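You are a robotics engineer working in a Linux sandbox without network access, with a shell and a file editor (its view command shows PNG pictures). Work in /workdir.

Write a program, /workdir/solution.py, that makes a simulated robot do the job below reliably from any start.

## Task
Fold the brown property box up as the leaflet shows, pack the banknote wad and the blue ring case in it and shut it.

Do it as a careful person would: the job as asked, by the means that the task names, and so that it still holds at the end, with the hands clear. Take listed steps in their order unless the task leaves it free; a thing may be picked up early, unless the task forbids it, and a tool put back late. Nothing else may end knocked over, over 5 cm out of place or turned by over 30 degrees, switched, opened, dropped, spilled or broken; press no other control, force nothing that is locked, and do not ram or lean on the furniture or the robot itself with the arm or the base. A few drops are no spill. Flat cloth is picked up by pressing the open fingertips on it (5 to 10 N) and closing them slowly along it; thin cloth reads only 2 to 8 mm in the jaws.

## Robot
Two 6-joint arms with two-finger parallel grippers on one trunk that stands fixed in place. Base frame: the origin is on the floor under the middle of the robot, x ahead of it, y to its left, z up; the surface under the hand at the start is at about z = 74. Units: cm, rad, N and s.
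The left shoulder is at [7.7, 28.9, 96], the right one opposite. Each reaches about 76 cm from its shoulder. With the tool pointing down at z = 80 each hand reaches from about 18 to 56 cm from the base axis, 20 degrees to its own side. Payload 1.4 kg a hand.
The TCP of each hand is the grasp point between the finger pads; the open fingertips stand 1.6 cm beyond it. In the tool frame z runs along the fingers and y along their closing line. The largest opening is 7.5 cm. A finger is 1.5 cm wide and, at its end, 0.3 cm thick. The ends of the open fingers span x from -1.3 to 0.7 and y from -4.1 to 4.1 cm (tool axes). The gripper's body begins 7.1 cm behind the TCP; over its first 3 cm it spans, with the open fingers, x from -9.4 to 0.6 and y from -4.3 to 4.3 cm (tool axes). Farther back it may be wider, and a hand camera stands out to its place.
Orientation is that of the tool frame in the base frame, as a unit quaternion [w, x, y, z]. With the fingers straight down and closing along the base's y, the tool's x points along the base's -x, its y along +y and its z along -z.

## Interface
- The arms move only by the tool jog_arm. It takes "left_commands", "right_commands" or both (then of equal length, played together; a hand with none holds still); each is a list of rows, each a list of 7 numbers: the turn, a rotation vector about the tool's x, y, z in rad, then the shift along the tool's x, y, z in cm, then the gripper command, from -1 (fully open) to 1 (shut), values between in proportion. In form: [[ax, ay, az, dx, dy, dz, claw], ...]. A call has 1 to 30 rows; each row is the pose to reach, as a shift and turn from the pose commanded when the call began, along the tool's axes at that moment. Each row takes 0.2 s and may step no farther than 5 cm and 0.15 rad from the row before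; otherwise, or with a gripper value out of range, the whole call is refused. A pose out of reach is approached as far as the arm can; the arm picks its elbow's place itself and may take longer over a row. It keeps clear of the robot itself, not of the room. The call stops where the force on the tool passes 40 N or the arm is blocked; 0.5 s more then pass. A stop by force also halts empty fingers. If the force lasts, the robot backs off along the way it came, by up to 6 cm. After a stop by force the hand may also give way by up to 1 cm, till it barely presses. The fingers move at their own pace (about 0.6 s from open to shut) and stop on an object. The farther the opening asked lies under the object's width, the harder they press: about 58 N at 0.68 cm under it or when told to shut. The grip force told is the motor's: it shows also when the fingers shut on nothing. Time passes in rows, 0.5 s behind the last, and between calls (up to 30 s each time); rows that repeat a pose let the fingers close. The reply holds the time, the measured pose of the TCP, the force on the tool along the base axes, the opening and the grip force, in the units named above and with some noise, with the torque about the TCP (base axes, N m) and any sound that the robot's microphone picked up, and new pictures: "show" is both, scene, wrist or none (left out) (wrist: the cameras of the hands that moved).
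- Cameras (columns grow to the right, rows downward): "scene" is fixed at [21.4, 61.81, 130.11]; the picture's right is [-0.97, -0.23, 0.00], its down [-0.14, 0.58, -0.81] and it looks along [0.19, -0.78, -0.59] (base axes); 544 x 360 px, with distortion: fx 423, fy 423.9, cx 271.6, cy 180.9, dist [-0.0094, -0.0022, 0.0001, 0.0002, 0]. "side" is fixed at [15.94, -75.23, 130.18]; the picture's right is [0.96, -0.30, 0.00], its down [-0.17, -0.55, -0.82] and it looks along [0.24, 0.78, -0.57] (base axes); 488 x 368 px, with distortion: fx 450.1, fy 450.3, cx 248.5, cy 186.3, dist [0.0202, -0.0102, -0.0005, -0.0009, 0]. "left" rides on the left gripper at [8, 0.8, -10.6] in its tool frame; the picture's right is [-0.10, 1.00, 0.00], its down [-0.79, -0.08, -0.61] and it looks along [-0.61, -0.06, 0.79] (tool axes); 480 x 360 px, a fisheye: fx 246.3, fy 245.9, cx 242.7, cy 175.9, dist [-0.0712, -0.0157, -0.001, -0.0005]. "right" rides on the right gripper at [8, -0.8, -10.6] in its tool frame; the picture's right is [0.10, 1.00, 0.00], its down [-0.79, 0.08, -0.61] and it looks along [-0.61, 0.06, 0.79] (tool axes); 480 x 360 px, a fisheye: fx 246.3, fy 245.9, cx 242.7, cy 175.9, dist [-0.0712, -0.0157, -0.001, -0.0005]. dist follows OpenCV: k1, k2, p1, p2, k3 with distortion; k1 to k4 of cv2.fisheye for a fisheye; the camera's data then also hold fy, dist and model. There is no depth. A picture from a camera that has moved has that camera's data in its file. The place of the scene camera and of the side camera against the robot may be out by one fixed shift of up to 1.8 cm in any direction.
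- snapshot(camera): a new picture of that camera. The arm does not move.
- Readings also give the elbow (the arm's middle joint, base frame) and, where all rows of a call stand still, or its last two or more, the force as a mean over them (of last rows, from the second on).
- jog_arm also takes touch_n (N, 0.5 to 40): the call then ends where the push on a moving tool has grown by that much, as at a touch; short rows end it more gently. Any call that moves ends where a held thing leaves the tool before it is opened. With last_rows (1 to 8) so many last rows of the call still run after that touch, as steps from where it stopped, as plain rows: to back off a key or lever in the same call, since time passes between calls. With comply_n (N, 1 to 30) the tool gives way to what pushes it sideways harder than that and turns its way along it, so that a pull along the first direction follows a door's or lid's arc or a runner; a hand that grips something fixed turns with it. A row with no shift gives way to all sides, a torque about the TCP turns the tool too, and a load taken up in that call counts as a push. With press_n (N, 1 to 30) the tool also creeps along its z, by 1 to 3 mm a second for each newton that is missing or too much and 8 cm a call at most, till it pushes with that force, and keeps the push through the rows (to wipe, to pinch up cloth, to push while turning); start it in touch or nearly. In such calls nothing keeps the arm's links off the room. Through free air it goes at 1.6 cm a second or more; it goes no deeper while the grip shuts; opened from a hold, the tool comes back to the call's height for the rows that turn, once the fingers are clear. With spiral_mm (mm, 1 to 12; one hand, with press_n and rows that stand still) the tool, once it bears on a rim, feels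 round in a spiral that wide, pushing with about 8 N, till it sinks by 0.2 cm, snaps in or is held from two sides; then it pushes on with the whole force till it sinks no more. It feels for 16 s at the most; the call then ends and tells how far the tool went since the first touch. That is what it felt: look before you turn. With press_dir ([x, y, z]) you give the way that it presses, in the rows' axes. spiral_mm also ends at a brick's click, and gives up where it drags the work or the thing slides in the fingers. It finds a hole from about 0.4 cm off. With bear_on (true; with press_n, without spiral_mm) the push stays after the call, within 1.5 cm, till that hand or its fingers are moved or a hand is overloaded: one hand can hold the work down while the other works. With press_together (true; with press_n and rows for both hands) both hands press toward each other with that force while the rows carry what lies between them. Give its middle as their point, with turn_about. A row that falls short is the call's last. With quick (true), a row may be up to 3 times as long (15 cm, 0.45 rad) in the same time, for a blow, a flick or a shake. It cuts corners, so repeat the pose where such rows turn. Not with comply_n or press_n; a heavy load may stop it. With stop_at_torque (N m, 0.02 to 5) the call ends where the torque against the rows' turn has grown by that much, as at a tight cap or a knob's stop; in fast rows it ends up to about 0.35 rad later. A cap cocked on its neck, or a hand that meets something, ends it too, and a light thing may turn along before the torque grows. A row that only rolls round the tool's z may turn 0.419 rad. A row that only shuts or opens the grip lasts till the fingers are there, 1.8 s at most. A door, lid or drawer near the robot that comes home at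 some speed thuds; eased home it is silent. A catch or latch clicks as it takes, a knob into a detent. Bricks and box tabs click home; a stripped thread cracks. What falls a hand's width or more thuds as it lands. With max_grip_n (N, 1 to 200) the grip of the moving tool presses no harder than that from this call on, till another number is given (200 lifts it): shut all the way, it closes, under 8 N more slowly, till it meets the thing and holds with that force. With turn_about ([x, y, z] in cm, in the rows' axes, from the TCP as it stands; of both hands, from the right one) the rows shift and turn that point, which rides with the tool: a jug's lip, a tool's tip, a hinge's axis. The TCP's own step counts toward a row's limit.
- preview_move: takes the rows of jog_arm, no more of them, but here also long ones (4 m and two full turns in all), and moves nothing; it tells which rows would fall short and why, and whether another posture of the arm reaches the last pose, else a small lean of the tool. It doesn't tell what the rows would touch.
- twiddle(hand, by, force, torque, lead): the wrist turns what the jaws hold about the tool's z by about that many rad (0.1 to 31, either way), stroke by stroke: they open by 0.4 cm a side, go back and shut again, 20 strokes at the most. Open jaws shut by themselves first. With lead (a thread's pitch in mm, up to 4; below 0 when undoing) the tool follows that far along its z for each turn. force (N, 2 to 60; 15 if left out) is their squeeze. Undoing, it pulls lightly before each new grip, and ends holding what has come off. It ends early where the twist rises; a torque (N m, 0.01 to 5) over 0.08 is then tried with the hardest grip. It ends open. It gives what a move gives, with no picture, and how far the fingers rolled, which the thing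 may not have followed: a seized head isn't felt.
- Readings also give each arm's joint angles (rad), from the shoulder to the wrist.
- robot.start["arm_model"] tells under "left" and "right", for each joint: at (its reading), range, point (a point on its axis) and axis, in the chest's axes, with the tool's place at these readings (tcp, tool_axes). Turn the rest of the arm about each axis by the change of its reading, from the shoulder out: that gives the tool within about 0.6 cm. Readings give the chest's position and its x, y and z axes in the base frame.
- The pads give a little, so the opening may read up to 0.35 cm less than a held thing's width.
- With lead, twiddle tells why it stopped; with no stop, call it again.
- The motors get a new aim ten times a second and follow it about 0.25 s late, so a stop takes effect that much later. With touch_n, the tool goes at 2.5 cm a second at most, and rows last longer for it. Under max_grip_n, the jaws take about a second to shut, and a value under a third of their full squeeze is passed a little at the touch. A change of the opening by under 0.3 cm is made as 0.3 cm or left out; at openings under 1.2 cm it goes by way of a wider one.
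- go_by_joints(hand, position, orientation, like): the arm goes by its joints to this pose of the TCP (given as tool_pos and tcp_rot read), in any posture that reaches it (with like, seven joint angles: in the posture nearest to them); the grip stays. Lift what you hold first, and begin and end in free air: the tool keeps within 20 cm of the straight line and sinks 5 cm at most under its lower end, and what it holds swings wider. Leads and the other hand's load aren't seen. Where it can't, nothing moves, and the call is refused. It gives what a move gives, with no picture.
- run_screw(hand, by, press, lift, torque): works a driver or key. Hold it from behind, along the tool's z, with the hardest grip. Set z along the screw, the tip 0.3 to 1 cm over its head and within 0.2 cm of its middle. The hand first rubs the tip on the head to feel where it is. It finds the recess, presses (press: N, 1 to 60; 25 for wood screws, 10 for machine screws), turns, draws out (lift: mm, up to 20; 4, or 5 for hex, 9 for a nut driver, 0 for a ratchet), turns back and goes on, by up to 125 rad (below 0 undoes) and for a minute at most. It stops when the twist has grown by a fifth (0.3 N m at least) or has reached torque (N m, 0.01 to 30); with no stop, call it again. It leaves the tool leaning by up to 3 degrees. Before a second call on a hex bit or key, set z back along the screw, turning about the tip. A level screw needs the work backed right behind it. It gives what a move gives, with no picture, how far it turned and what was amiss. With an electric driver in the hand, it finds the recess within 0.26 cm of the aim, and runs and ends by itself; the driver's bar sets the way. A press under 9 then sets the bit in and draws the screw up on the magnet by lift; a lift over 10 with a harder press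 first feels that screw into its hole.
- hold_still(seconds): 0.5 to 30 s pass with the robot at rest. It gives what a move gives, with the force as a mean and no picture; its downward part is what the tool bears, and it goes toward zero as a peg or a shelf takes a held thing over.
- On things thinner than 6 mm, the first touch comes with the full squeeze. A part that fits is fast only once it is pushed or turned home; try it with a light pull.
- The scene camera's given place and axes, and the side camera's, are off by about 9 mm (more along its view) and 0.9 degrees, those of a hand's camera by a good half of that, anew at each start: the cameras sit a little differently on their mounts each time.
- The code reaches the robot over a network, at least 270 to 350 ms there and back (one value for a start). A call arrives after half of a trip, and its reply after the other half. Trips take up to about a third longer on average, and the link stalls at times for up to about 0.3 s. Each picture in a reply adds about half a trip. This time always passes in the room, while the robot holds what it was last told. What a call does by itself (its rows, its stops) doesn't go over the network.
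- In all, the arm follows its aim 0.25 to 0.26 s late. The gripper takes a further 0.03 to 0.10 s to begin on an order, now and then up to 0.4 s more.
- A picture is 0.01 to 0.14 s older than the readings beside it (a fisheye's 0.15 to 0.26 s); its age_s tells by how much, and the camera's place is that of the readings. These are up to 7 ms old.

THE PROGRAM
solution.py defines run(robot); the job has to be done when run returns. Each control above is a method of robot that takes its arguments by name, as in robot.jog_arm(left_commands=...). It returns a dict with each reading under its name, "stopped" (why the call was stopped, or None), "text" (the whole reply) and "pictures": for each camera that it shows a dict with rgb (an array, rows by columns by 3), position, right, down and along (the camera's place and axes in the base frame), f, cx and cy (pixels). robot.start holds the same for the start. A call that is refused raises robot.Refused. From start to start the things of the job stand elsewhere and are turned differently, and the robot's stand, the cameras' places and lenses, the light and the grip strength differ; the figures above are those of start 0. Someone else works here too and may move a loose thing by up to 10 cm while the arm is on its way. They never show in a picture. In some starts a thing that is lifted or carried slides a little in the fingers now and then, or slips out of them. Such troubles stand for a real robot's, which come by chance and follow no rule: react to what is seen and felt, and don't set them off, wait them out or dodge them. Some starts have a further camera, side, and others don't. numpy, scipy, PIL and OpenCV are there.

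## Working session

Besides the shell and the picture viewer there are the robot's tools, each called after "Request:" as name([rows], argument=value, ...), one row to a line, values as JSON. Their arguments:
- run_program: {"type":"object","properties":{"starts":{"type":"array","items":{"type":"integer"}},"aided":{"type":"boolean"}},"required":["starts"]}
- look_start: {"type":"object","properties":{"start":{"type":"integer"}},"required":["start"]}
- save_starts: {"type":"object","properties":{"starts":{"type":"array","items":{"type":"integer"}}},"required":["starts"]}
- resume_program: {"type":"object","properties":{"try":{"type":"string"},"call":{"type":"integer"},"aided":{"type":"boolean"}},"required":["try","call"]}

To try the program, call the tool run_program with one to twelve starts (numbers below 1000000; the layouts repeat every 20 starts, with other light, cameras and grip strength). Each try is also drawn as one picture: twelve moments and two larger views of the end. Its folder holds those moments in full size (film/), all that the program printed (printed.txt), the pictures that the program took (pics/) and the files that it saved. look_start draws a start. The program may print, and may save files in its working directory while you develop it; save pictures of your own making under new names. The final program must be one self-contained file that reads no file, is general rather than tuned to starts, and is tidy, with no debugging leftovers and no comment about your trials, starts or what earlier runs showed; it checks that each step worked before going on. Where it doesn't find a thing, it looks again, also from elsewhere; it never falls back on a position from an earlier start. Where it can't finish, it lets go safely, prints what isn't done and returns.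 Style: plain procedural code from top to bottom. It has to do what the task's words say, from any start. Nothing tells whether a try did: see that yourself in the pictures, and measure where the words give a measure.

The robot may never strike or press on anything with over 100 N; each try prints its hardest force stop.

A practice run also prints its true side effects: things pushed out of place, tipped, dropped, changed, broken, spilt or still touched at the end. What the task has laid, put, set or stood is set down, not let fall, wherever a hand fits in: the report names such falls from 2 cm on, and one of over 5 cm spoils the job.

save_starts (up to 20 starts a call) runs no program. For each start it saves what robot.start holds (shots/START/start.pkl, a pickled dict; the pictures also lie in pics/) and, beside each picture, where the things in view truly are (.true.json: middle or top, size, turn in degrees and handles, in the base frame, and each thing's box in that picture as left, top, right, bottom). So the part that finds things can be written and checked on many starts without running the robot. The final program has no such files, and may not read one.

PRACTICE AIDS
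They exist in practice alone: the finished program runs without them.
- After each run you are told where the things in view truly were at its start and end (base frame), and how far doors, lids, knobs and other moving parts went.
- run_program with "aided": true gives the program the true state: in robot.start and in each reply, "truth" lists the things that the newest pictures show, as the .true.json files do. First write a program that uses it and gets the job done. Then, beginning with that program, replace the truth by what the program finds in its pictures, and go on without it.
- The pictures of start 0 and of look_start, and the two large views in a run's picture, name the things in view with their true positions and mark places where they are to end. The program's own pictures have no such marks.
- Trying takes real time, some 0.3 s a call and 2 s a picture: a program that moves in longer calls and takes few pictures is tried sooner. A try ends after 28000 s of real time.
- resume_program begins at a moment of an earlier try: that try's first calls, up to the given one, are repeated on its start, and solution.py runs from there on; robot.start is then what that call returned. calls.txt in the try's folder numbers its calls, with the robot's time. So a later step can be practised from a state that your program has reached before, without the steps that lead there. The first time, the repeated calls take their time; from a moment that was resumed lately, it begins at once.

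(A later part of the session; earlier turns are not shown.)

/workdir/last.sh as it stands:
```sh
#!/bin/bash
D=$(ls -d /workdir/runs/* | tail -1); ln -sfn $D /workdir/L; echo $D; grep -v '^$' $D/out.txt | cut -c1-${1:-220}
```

Request:
resume_program(try="042_start13", call=94, aided=true)

```text
start 13: the program ran to its end; ended at 485 s after 160 calls; force stops 0; side effects: property box front is still touched; property box left roll is still touched; picture: runs/044_start13/film.png
truly, at the start (base frame, cm): brown property box middle [31.1, -2.1, 74.1], turned -105.0 degrees; banknote wad middle [44.8, 27.8, 74.9], turned 92.0 degrees; brown property box inside top [31.5, -2.2, 74.2], turned -105.0 degrees; blue ring case middle [43.9, -28.7, 75.2], turned 85.0 degrees; brown property box right back ear middle [35.4, -14.0, 74.1], turned to 0.0 degrees (shut 90.0, open 0.0); brown property box right lid wing middle [42.9, -15.1, 74.1], turned to 0.0 degrees (shut 90.0, open 0.0); brown property box right inner wall middle [26.9, -18.0, 74.1], turned to -0.0 degrees (shut 90.0, open 0.0); brown property box right wall top middle [27.6, -15.5, 74.1], turned to -0.0 degrees (shut 90.0, open 0.0); brown property box right outer wall middle [28.3, -12.8, 74.1], turned to -0.0 degrees (shut 90.0, open 0.0); brown property box left front ear middle [26.8, 9.8, 74.1], turned to -0.0 degrees (shut 90.0, open 0.0); brown property box left outer wall middle [33.9, 8.7, 74.1], turned to -0.0 degrees (shut 90.0, open 0.0); brown property box left wall top middle [34.6, 11.3, 74.1], turned to -0.0 degrees (shut 90.0, open 0.0); brown property box back wall middle [38.2, -3.9, 74.1], turned to -0.0 degrees (shut 90.0, open 0.0); brown property box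 lid middle [45.2, -5.8, 74.1], turned to -0.0 degrees (shut 90.0, open 0.0); brown property box front wall middle [24.0, -0.2, 74.1], turned to 0.0 degrees (shut 90.0, open 0.0); brown property box left inner wall middle [35.3, 13.9, 74.1], turned to -0.0 degrees (shut 90.0, open 0.0)
truly, at the end (base frame, cm): brown property box middle [37.4, 0.4, 74.1], turned -91.0 degrees; banknote wad middle [44.9, 27.8, 74.9], turned 92.0 degrees; brown property box inside top [37.8, 0.4, 74.2], turned -91.0 degrees; blue ring case middle [43.9, -28.7, 75.2], turned 85.0 degrees; brown property box left inner wall middle [37.5, 12.4, 80.2], turned to -0.2 degrees (shut 90.0, open 0.0); brown property box left wall top middle [37.5, 12.8, 77.6], turned to 59.8 degrees (shut 90.0, open 0.0); brown property box left outer wall middle [37.5, 11.0, 75.8], turned to 40.0 degrees (shut 90.0, open 0.0); brown property box right front ear middle [34.5, -7.6, 76.5], turned to 96.8 degrees (shut 90.0, open 0.0); brown property box left front ear middle [34.7, 8.6, 76.5], turned to 96.3 degrees (shut 90.0, open 0.0); brown property box left back ear middle [40.5, 8.9, 76.7], turned to 86.2 degrees (shut 90.0, open 0.0); brown property box front wall middle [32.5, 0.5, 76.6], turned to 89.0 degrees (shut 90.0, open 0.0); brown property box right outer wall middle [37.3, -10.7, 74.1], turned to 0.9 degrees (shut 90.0, open 0.0); brown property box right back ear middle [40.4, -7.7, 76.6], turned to 95.7 degrees (shut 90.0, open 0.0); brown property box left lid wing middle [43.4, 10.0, 84.0], turned to -0.1 degrees (shut 90.0, open 0.0); brown property box right wall top middle [37.3, -13.4, 74.2], turned to 0.1 degrees (shut 90.0, open 0.0); brown property box back wall middle [42.5,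 0.4, 76.6], turned to 83.9 degrees (shut 90.0, open 0.0)
truly, parts that move: brown property box right back ear turns from 90 (shut) to 0 (open) degrees: 0 at the start, -17.9 to 169.8 on the way, 95.7 at the end; brown property box right lid wing turns from 90 (shut) to 0 (open) degrees: 0 at the start, 0 to 3.9 on the way, 0.7 at the end; brown property box right inner wall turns from 90 (shut) to 0 (open) degrees: -0 at the start, -0 to 3.8 on the way, 0.3 at the end; brown property box right wall top turns from 90 (shut) to 0 (open) degrees: -0 at the start, -0.3 to 3.9 on the way, 0.1 at the end; brown property box right outer wall turns from 90 (shut) to 0 (open) degrees: -0 at the start, -1 to 7.6 on the way, 0.9 at the end; brown property box left front ear turns from 90 (shut) to 0 (open) degrees: -0 at the start, -0 to 170.3 on the way, 96.3 at the end; brown property box left outer wall turns from 90 (shut) to 0 (open) degrees: -0 at the start, -0 to 90.7 on the way, 40 at the end; brown property box left wall top turns from 90 (shut) to 0 (open) degrees: -0 at the start, -0 to 110.8 on the way, 59.8 at the end
```

```bash
cd /workdir && ./last.sh 170 | grep -v "lags\|after" | sed 's/f \[[^]]*\]//' | tail -n +16 | cut -c1-120
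```

```text
[117] turned LW=-26.3 RO=-1
[119] see LW=-4.2
[119] == before bear
[121] pinched back=82.2 LW=-0.3 lid=0.6 | l tip [6.11 6.88 9.49] err [0.01 0.08 0.08] gap 0.13
[127] see box [33.3, 1.0, 74.1] y-1 t0 lid=2.4
[130]  err [ 0.39 -0.24 -0.09] box [33.1, 1.1, 74.1] y-2 t0 back=80.8 LW=0.8 lid=3.3 RBE=39.5
[131]  err [-0.07  0.   -0.06] RBE=71.3
[132]  err [-0.04 -0.09  0.08] box [33.2, 1.1, 74.1] y-2 t0 RBE=93.7
[133]  err [-0.29 -0.13 -0.24] box [33.2, 1.1, 74.1] y-1 t0 RBE=116
[134]  err [0.07 0.15 0.16] LW=-0.1 RBE=140
[135]  err [-0.01  0.17 -0.01] RBE=153
[136]  err [-0.24 -0.1  -0.29] RBE=159
[137]  err [-0.    0.02 -0.  ] box [33.3, 1.1, 74.1] y-1 t0 RBE=170
[142] see box [33.2, 1.1, 74.1] y-1 t0 RBE=95.9
[142] == before bear2
[144] pinched box [32.8, 0.8, 74.1] y2 t0 back=76.6 LW=-3.7 lid=5.3 RO=0.1 RW=3.9 | r tip [ 6.7  -6.84  9.32] err [ 0.22
[150] see box [32.9, 1.1, 74.1] y-1 t0 back=78.8 RW=0.9
[153]  err [ 0.37  0.17 -0.02] box [32.9, 1.1, 74.1] y0 t0 LBE=44.4
[154]  err [-0.08  0.05 -0.08] box [32.9, 1.1, 74.1] y-1 t0 LBE=72.8
[155]  err [-0.22  0.04 -0.03] LBE=95.1
[156]  err [-0.14  0.1  -0.12] LBE=118
[157]  err [-0.04 -0.04  0.06] back=77.9 LBE=139
[158]  err [ 0.13 -0.2   0.19] LBE=154 lid=6.2
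[159]  err [ 0.05 -0.33  0.12] LBE=164
[160]  err [-0.24  0.2  -0.23] 
[165] see LBE=94
[170] see back=79.2 lid=0.8
[170] == before front
[178] see box [37.0, 1.0, 78.8] y0 t74 back=73.9
[181] pinched box [37.1, 1.0, 78.8] y-1 t74 RO=1.1 | l tip [ 1.64  4.03 11.49] err [ 0.05  0.03 -0.18] gap 0.13
[182] bent box [35.3, 1.1, 77.7] y-1 t49 back=71.8 front=40.4 LO=1.2 | l tip [-1.45  4.1   9.54] err [-0.12  0.1  -0.35]
[184] down box [37.0, 0.7, 74.1] y1 t0 front=80.4 LW=-0.4 | l tip [-5.64  3.97  2.26] err [-0.36 -0.03 -0.18] gap 0.13
[188] == before ears
[191]  err [-0.39 -0.08 -0.09] RFE=48
[192]  err [ 0.02 -0.11 -0.12] RFE=75.7
[193]  err [ 0.03 -0.22 -0.12] RFE=95.6
[194]  err [ 0.49 -0.01  0.19] RFE=119
[195]  err [0.24 0.06 0.06] RFE=138
[196]  err [0.2  0.12 0.05] RFE=153
[197]  err [ 0.03  0.03 -0.03] RFE=167
[198]  err [ 0.12 -0.06  0.  ] RFE=171
[203] see RFE=97
[203] == before hold2
[206] pinched box [37.0, 0.8, 74.1] y1 t0  | r tip [-5.18 -4.17  2.38] err [ 0.08 -0.17 -0.06] gap 0.16
[212] see box [37.1, 0.7, 74.1] y0 t0 
[212] == before ears2
[215]  err [-0.44 -0.01 -0.09] LFE=50
[216]  err [-0.04  0.11 -0.03] LFE=77
[217]  err [ 0.01  0.09 -0.01] LFE=97.5
[218]  err [0.47 0.08 0.06] LFE=118
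[219]  err [0.29 0.01 0.1 ] LFE=138
[220]  err [ 0.1  -0.06 -0.01] LFE=152
[221]  err [ 0.21 -0.06 -0.1 ] LFE=162
[222]  err [ 0.05 -0.03  0.07] LFE=170
[227] see LFE=96.4
[227] == before roll
[229] nudged back=92.2 | l tip [5.51 6.69 4.01] err [0.21 0.19 0.01] gap 0.0
[230] left back=84.5
[232] tilted box [37.2, 0.6, 75.2] y0 t8 front=87.7 RO=7.6 | r tip [-4.86 -4.53  3.  ] err [ 0.08 -0.14 -0.09] gap 0.16
[233] under  | l tip [ 0.02 17.4   2.01] err [0.02 0.1  0.01] gap 0.0
[234] down box [37.2, 0.4, 74.1] y0 t0 front=89.3 LI=6 LO=11.9 LT=6.5 RO=0.9 | r tip [-4.68 -4.32  2.52] err [ 0.22 -0.3
[235]  err [ 0.02  0.16 -0.08] LI=8.7 LO=18.2 LT=9.6
[236]  err [0.06 0.03 0.02] LI=7.7 LO=32.5 LT=8.6
[237]  err [ 0.04 -0.01 -0.07] LO=47.8
[238]  err [-0.03  0.02  0.07] LI=6.6 LO=63.2 LT=7.4
[239]  err [ 0.05 -0.05  0.11] LO=78.5
[240]  err [-0.01  0.   -0.12] LO=88.8 LT=6.5
[243]  err [0.23 0.2  0.07] LI=12 LO=90.7 LT=13.9
[244]  err [0.22 0.12 0.22] LI=13.7 LT=30.4
[245]  err [ 0.22 -0.1   0.12] LT=52.3
[246]  err [ 0.2  -0.29  0.27] LI=12.8 LT=66.8
[247]  err [ 0.28 -0.45  0.33] LI=11.7 LT=82.3
[251]  err [-0.03  0.02 -0.14] LBE=86.2 LI=3.2 LO=42.6 LT=48.3
[252]  err [0.04 0.94 0.06] LO=31.4 LT=50.6
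[253]  err [ 0.1   3.32 -1.07] LI=-3.8 LO=21.5 LT=111
[254] >> ['stopped in row 4 (left hand): the held thing left the tool; the commanded pose is now the measured one']
play:311 < go:329 < follow:917 < roll_side:974 < <lambda>:1130 Failed('a move was cut short')
[254] cpu 4.36
```

```bash
cd /workdir && wc -l src/*.py
```

```text
  187 src/a_arm.py
  245 src/b_move.py
  324 src/c_see.py
  369 src/d_steps.py
    5 src/y_exp.py
  124 src/z_dbg.py
 1254 total
```

```bash
cd /workdir && cat src/a_arm.py src/b_move.py
```

```text
"""Folds a roll-end mailer box, packs the banknote wad and the ring case in it and shuts it.

Lengths are in cm. The box frame has its origin under the middle of the box's floor, with u (x) toward
the lid, v (y) to the left and z up.
"""
from itertools import product

import cv2
import numpy as np
from scipy.ndimage import map_coordinates
from scipy.optimize import least_squares
from scipy.spatial.distance import cdist
from scipy.spatial.transform import Rotation

EX, EY, EZ = np.eye(3)
HANDS = ('left', 'right')
SIDE = {'left': 1.0, 'right': -1.0}
OTHER = {'left': 'right', 'right': 'left'}
TABLE = 74.0

# All that is known of the robot and the box; filled in by begin().
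S = {}


class Failed(Exception):
    """A step could not be done."""


# ---------------------------------------------------------------- geometry

def unit(v):
    v = np.asarray(v, float)
    return v / (np.linalg.norm(v, axis=-1, keepdims=True) + 1e-12)


def rot(v):
    return cv2.Rodrigues(np.asarray(v, float))[0]


def rotvec(R):
    return Rotation.from_matrix(R).as_rotvec()


def turn(axis, deg):
    return rot(np.asarray(axis, float) * np.radians(deg))


def frame(R=np.eye(3), p=(0, 0, 0)):
    T = np.eye(4)
    T[:3, :3] = R
    T[:3, 3] = p
    return T


def inv(T):
    return frame(T[:3, :3].T, -T[:3, :3].T @ T[:3, 3])


def apply(T, P):
    return np.asarray(P, float) @ T[:3, :3].T + T[:3, 3]


def hinge(point, axis, rad):
    R = rot(np.asarray(axis, float) * rad)
    return frame(R, np.asarray(point, float) - R @ np.asarray(point, float))


def nudge(x):
    """A small motion given as three angles in degrees and a shift."""
    return frame(rot(np.radians(x[:3])), x[3:6])


def on_table(x, y, deg):
    return frame(turn(EZ, deg), [x, y, TABLE])


def place_of(T):
    return np.array([T[0, 3], T[1, 3], np.degrees(np.arctan2(T[1, 0], T[0, 0]))])


def corners(xs, ys, zs):
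    return np.array([(x, y, z) for x in xs for y in ys for z in zs], float)


# ---------------------------------------------------------------- arms

LIVE = [0, 1, 3, 4, 5, 6]  # the joints that can move
TIP = 1.6  # from the TCP to the fingertips
OPEN = 7.5
# Sections of a finger: tool z, tool x of its flared edge, thickness.
FINGER = [(1.6, -0.5, 0.3), (0.3, -1.3, 0.52), (-1.5, -2.5, 0.95), (-4.5, -5.5, 2.15), (-6.3, -9.4, 2.35)]


# Balls round the left hand (tool frame and radius), by which the robot keeps it off itself.
BALLS = np.array([[8.76, 0.86, -11.8, 1.33], [4.51, 0.3, -13.75, 0.8], [-0.8, 3, -7.6, 1.1], [-0.8, -3, -7.6, 1.1],
                  [-8.7, 3.3, -7.8, 0.8], [-8.7, -3.3, -7.8, 0.8], [-4.06, 0, -13.1, 2.55], [-1.8, 0, -4.4, 1.9],
                  [-0.2, 0, -0.9, 0.9], [-4.46, 0, -17.3, 3.5]])
SHELF = np.array([[-20, -60, 79.8], [16.7, 60, 86.1]])  # the plate that carries the arms


def load_arm(start, h):
    m = start['arm_model'][h]
    chest = np.array(start['chest position'])
    axes = Rotation.from_matrix(np.array(m['tool_axes']).T).as_matrix()
    return dict(at=np.array(m['at'])[LIVE], range=np.array(m['range'])[LIVE], axis=unit(m['axis'])[LIVE],
                point=np.array(m['point'])[LIVE] + chest, tool=frame(axes, np.array(m['tcp']) + chest))


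def chain(h, q):
    """The TCP's pose, its Jacobian and a point on each joint's axis."""
    arm = S['arm'][h]
    T = np.eye(4)
    points, axes = np.empty((6, 3)), np.empty((6, 3))
    for i in range(6):
        points[i], axes[i] = apply(T, arm['point'][i]), T[:3, :3] @ arm['axis'][i]
        T = T @ hinge(arm['point'][i], arm['axis'][i], q[i] - arm['at'][i])
    T = T @ arm['tool']
    return T, np.vstack([np.cross(axes, T[:3, 3] - points).T, axes.T]), points


def fk(h, q):
    return chain(h, q)[0]


def ik(h, T, q=None):
    """Joint angles for a TCP pose, and whether they reach it."""
    arm = S['arm'][h]
    if q is None:
        wrist = apply(T, [-4.4, 0, -16.6]) - arm['point'][0]
        bearing = np.arctan2(wrist[1], wrist[0])
        local = rot(-bearing * EZ) @ T[:3, :3]
        n = np.cross(local[:, 2], EY)
        roll = np.arctan2(local[:, 1] @ n, -local[:, 0] @ n)
        q = [-SIDE[h] * bearing, 0.8, 1.4, 0.7, 1.57, -SIDE[h] * roll]
    q = np.array(q, float)
    for _ in range(40):
        F, J, _ = chain(h, q)
        error = np.r_[T[:3, 3] - F[:3, 3], 20 * rotvec(T[:3, :3] @ F[:3, :3].T)]
        if np.linalg.norm(error) < 2e-3:
            return q, True
        J[3:] *= 20
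        step = np.linalg.solve(J.T @ J + 0.05 * np.eye(6), J.T @ error)
        q += step * min(1.0, 0.4 / np.abs(step).max())
        q[2] = max(q[2], 0.02)
    return q, False


def hand_pieces(h, gap):
    """The hand as convex pieces in the tool frame: fingers, body, motor, camera."""
    pieces = []
    for s in (1, -1):
        cuts = [corners((x, 0.6), (s * gap / 2, s * (gap / 2 + t)), (z,)) for z, x, t in FINGER]
        pieces += [np.vstack(pair) for pair in zip(cuts, cuts[1:])]
    return pieces + [corners((-9.4, 0.6), (-4.5, 4.5), (-10.1, -6.3)), corners((-7.6, -1.2), (-3.2, 3.2), (-20, -10.1)),
                     corners((7, 10.5), SIDE[h] * 0.8 + np.array([-1.6, 1.6]), (-13.5, -10))]


def balls(h, q):
    """Centres and radii of balls round the hand (the first nine), the wrist and the forearm."""
    T, J, P = chain(h, q)
    axis = J[3:, 4] * np.sign(J[3:, 4] @ (P[4] - P[3]))
    centres = np.vstack([apply(T, BALLS[:, :3] * [1, SIDE[h], 1]), P[4] + 3 * axis, P[4] - axis, P[3],
                         0.75 * P[3] + 0.25 * P[2], (P[3] + P[2]) / 2])
    return centres, np.r_[BALLS[:, 3], 3.7, 3.6, 5, 3.5, 3.5]


def off_block(P, low, high):
    """Distances of points from a block."""
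    return np.linalg.norm(np.maximum(0, np.maximum(low - P, P - high)), axis=-1)


def off_hand(h, gap, P):
    """Distances of points (tool frame) from the hand."""
    zs, flares, thicknesses = np.array(FINGER[::-1]).T
    x, y, z = P[:, 0], np.abs(P[:, 1]) - gap / 2, np.clip(P[:, 2], zs[0], zs[-1])
    across = np.maximum(0.7 * (np.interp(z, zs, flares) - x), x - 0.6)
    through = np.maximum(-y, y - np.interp(z, zs, thicknesses))
    fingers = np.linalg.norm(np.maximum(0, [across, through, np.abs(P[:, 2] - z)]), axis=0)
    return np.min([fingers] + [off_block(P, piece.min(0), piece.max(0)) for piece in hand_pieces(h, gap)[-3:]], axis=0)


def hand_points(h, gap):
    """Points along the edges of the hand's pieces, in the tool frame."""
    return np.vstack([np.linspace(piece[i], piece[i + step], 2 + int(np.linalg.norm(piece[i + step] - piece[i]) / 2))
                      for piece in hand_pieces(h, gap) for step in (1, 2, 4) for i in range(8) if not i & step])


# ---------------------------------------------------------------- motion

# Per joint: how far the motor and the link behind it give (rad per N m), and the lag from friction, sag and play (rad).
GIVE = 1 / np.array([80.0, 75.0, 80.0, 10.0, 11.0, 10.0])
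FLEX = 1 / np.array([800.0, 800.0, 800.0, 110.0, 110.0, 110.0])
DRAG = np.array([4.0, 12.0, 8.0, 6.0, 8.0, 6.5]) / 1000
SAG = np.array([-0.5, 1.0, -4.5, 1.3, -1.3, -0.5]) / 1000
PLAY = np.array([2.5, 0, 0, 0, 0, 0]) / 1000
DETOURS = [(0, 0, 0), (0, 0, 5), (0, 7, 3), (-4, 3, 8), (0, 15, 6), (0, 8, 15)]


def read_pose(h):
    w, x, y, z = S['now'][h + '_tcp_rot']
    return frame(Rotation.from_quat([x, y, z, w]).as_matrix(), S['now'][h + '_tool_pos'])


def joints(h):
    """The joint angles as read, less the play and the flexing that the motors do not see."""
    return np.array(S['now'][h + '_joint angles'])[LIVE] - PLAY * S['way'][h] - FLEX * S['torque'][h]


def stand(h, error):
    """An arm's error is 6 joint offsets in degrees and a nudge of its foot; this is the nudge."""
    foot = S['arm'][h]['point'][0]
    return frame(p=foot) @ nudge(error[6:]) @ frame(p=-foot)


def true_pose(h, q, error=None):
    error = (error or S['error'])[h]
    return stand(h, error) @ fk(h, q + np.radians(error[:6]))


def tool(h):
    return true_pose(h, joints(h))


def tip(h):
    """Where the point between the fingertips is, in the box frame."""
    return apply(inv(S['box']) @ tool(h), [0, 0, TIP])


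def gap_of(h):
    return S['now'][h + '_finger_gap']


def aim(z, x):
    """The orientation with the fingers along z and the camera toward x."""
    z = unit(z)
    x = unit(np.asarray(x, float) - z * (z @ np.asarray(x, float)))
    return np.column_stack([x, np.cross(z, x), z])


def at(p, R, gap=0.0, push=(0, 0, 0), base=None):
    """A waypoint: fingertip point, orientation, opening and push (N), given in the box frame or in base."""
    B = S['box'] if base is None else base
    return apply(B, p), B[:3, :3] @ R, float(gap), B[:3, :3] @ np.asarray(push, float)


def tcp(point):
    p, R = point[:2]
    return frame(R, p - TIP * R[:, 2])


def waypoint(T, gap):
    return apply(T, [0, 0, TIP]), T[:3, :3], gap, np.zeros(3)


def posture(h, point, q=None):
    """The joint readings at a waypoint, and the least distance to a joint's end (negative: out of reach)."""
    q, reached = ik(h, inv(stand(h, S['error'][h])) @ tcp(point), q)
    q = q - np.radians(S['error'][h][:6])
    low, high = S['arm'][h]['range'].T
    return q, np.minimum(q - low, high - q).min() if reached else -1.0


def reaches(h, point, room=0.04):
    return posture(h, point)[1] > room


def mix(a, b, s):
    return (a[0] + s * (b[0] - a[0]), a[1] @ rot(s * rotvec(a[1].T @ b[1])),
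            a[2] + s * (b[2] - a[2]), a[3] + s * (b[3] - a[3]))


def resync(h, gap):
    S['cmd'][h] = read_pose(h)
    S['want'][h] = waypoint(tool(h), gap)


def commands(h, path):
    """The poses to command so that the soft, rubbing joints follow the path and push as it asks."""
    q, _ = posture(h, S['want'][h], joints(h))
    limits = S['arm'][h]['range']
    way = S['way'][h]
    plan = []
    for point in path:
        before, (q, room) = q, posture(h, point, q)
        if room < -0.1:
            raise Failed(f'the {h} hand cannot reach {np.round(point[0])}')
        way = np.clip(way + (q - before) / 0.002, -1, 1)
        torque = chain(h, q)[1].T @ np.r_[point[3], np.cross(TIP * point[1][:, 2], point[3])] / 100
        order = q + way * (DRAG + PLAY) + SAG + torque * (GIVE + FLEX)
        plan.append((fk(h, np.clip(order, limits[:, 0] + 0.01, limits[:, 1] - 0.01)), point[2], way, torque))
    return plan


def play(paths, **options):
    """Moves the hands along paths of equal length."""
    plans = split_rows({h: commands(h, path) for h, path in paths.items()})
    for first in range(0, len(next(iter(plans.values()))), 30):
        for h, plan in plans.items():
            moves = [(inv(S['cmd'][h]) @ T, gap) for T, gap, _, _ in plan[first:first + 30]]
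            options[h + '_commands'] = [np.r_[rotvec(D[:3, :3]), D[:3, 3], np.clip(1 - 2 * gap / OPEN, -1, 1)].tolist()
                                        for D, gap in moves]
        S['now'] = S['robot'].jog_arm(**options)
        S['heard'] += S['now']['text']
        for h, plan in plans.items():
            S['cmd'][h], _, S['way'][h], S['torque'][h] = plan[first:first + 30][-1]
            S['want'][h] = paths[h][-1]
        if S['now']['stopped'] or 'out of reach' in S['now']['text']:
            for h in HANDS:
                resync(h, S['want'][h][2])
            S['adrift'] = set(HANDS)
            raise Failed('a move was cut short')


def go(ways, step=1.0, rest=1, **options):
    """Walks each hand through its waypoints, in straight lines and in step with the other."""
    paths = {h: [] for h in ways}
    here = {h: S['want'][h] for h in ways}
    for points in zip(*ways.values()):
        goal = dict(zip(ways, points))
        rows = 1
        for h in ways:
            a, b = here[h], goal[h]
            rows = max(rows, np.linalg.norm(b[0] - a[0]) / step, abs(b[2] - a[2]) / (2 * step),
                       np.linalg.norm(rotvec(a[1].T @ b[1])) / min(0.1, 0.15 * step) + np.linalg.norm(b[3] - a[3]) / 4)
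        rows = int(np.ceil(rows))
        for h in ways:
            paths[h] += [mix(here[h], goal[h], (i + 1) / rows) for i in range(rows)]
        here = goal
    return play({h: paths[h] + [here[h]] * rest for h in ways}, **options)


def swing(ways, rest=1, **options):
    """Takes each hand through free air to its waypoints, turning the joints evenly."""
    paths = {}
    for h, points in ways.items():
        paths[h] = []
        q, _ = posture(h, S['want'][h], joints(h))
        for point in points:
            goal, room = posture(h, point)
            if room < -0.1:
                raise Failed(f'the {h} hand cannot reach {np.round(point[0])}')
            poses = [fk(h, q + s * (goal - q)) for s in np.linspace(0, 1, 7)]
            rate = max(max(np.linalg.norm(b[:3, 3] - a[:3, 3]) / 3.2, np.linalg.norm(rotvec(a[:3, :3].T @ b[:3, :3])) / 0.1)
                       for a, b in zip(poses, poses[1:]))
            for s in np.linspace(0, 1, int(6 * rate) + 2)[1:]:
                paths[h].append(waypoint(true_pose(h, q + s * (goal - q)), point[2]))
            q = goal
    count = max(map(len, paths.values())) + rest
    return play({h: path + path[-1:] * (count - len(path)) for h, path in paths.items()}, **options)


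def home(h):
    return at([29, SIDE[h] * 31, TABLE + 15], aim(-EZ, [-0.7, SIDE[h], 0]), OPEN, base=np.eye(4))


def begin(robot):
    start = robot.start
    S.clear()
    S.update(robot=robot, now=start, heard='', cmd={}, want={}, adrift=set(), views=[], places=[], tips={}, bright={},
             arm={h: load_arm(start, h) for h in HANDS}, way={h: np.zeros(6) for h in HANDS},
             torque={h: np.zeros(6) for h in HANDS},
             error={h: np.zeros(12) for h in HANDS}, slip={name: np.zeros(6) for name in start['pictures']},
             fold={name: 0.0 for name in PANELS})
    S['mount'] = {h: inv(read_pose(h)) @ given_pose(start['pictures'][h]) for h in HANDS}
    for h in HANDS:
        resync(h, gap_of(h))


def split_rows(plans):
    """Puts rows in between wherever one would be longer than the robot allows."""
    rows = {h: [] for h in plans}
    here = dict(S['cmd'])
    for row in zip(*plans.values()):
        moves = [inv(here[h]) @ order[0] for h, order in zip(plans, row)]
        parts = 1 + int(max(max(np.linalg.norm(D[:3, 3]) / 4.8, np.linalg.norm(rotvec(D[:3, :3])) / 0.14) for D in moves))
        for h, order, D in zip(plans, row, moves):
            rows[h] += [(here[h] @ frame(rot(s * rotvec(D[:3, :3])), s * D[:3, 3]),) + order[1:]
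                        for s in np.arange(1, parts + 1) / parts]
            here[h] = order[0]
    return rows


def felt(h):
    """The force (N, box frame) with which the fingertips push, from how far the joints lag their orders."""
    read = np.array(S['now'][h + '_joint angles'])[LIVE]
    lag = ik(h, S['cmd'][h], read)[0] - ik(h, read_pose(h), read)[0] - SAG - S['way'][h] * DRAG
    T, J, _ = chain(h, read)
    arms = (J[:3] + np.cross(J[3:].T, TIP * T[:3, 2]).T).T / 100
    return S['box'][:3, :3].T @ np.linalg.lstsq(arms * (GIVE / DRAG)[:, None], lag / DRAG, rcond=None)[0]


def clearances(h, q, gap, things, other):
    """How far the hand and arm keep from the other arm, the robot's plate, the table and each cloud of points."""
    centres, radii = balls(h, q)
    T, pieces = true_pose(h, q), np.array(hand_pieces(h, gap))
    wrist = apply(stand(h, S['error'][h]), centres[9:])
    return np.array([(cdist(centres, other[0]) - radii[:, None] - other[1]).min(),
                     (off_block(centres, *SHELF) - radii).min(),
                     min(apply(T, pieces)[..., 2].min(), (wrist[:, 2] - radii[9:]).min()) - TABLE]
                    + [min(off_hand(h, gap, apply(inv(T), cloud)).min(), (cdist(cloud, wrist) - radii[9:]).min())
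                       for cloud in things])


def travel(h, goal, rest=0):
    """Takes a hand through free air to a waypoint, round the other arm and the things on the table."""
    o = OTHER[h]
    here, things, other = S['want'][h], [apply(tool(o), hand_points(o, gap_of(o))), obstacles()], balls(o, joints(o))
    ends = [clearances(h, posture(h, point)[0], point[2], things, other) for point in (here, goal)]
    need = np.minimum(np.minimum(*ends), 2.0) - 0.3
    routes = []
    for first, second in sorted(product(DETOURS, repeat=2), key=lambda pair: np.linalg.norm(pair, axis=1).sum()):
        route = [(p + np.multiply(shift, [1, SIDE[h], 1]), R, gap, np.zeros(3))
                 for (p, R, gap, _), shift in ((here, first), (goal, second)) if any(shift)] + [goal]
        if all(reaches(h, point, 0) for point in route[:-1]):
            stops = [np.r_[posture(h, point)[0], point[2]] for point in [here] + route]
            spare = min((clearances(h, q, b[6], things, other) - need).min()
                        for a, b in zip(stops, stops[1:]) for q in np.linspace(a[:6], b[:6], 3 + int(np.abs(b - a)[:6].max() / 0.1)))
            routes.append((spare, route))
            if spare >= 0:
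                break
    spare, route = max(routes, key=lambda option: option[0])
    if spare < 0: note('tight route', h, spare, need)
    if spare < -1.5:
        raise Failed(f'the {h} hand has no clear way')
    swing({h: route}, rest=rest)
    if h in S['adrift']:
        x, y, z, w = Rotation.from_matrix(S['cmd'][h][:3, :3]).as_quat().tolist()
        S['now'] = S['robot'].go_by_joints(hand=h, position=S['cmd'][h][:3, 3].tolist(), orientation=[w, x, y, z],
                                           like=list(S['now'][h + '_joint angles']))
        S['adrift'].remove(h)
```

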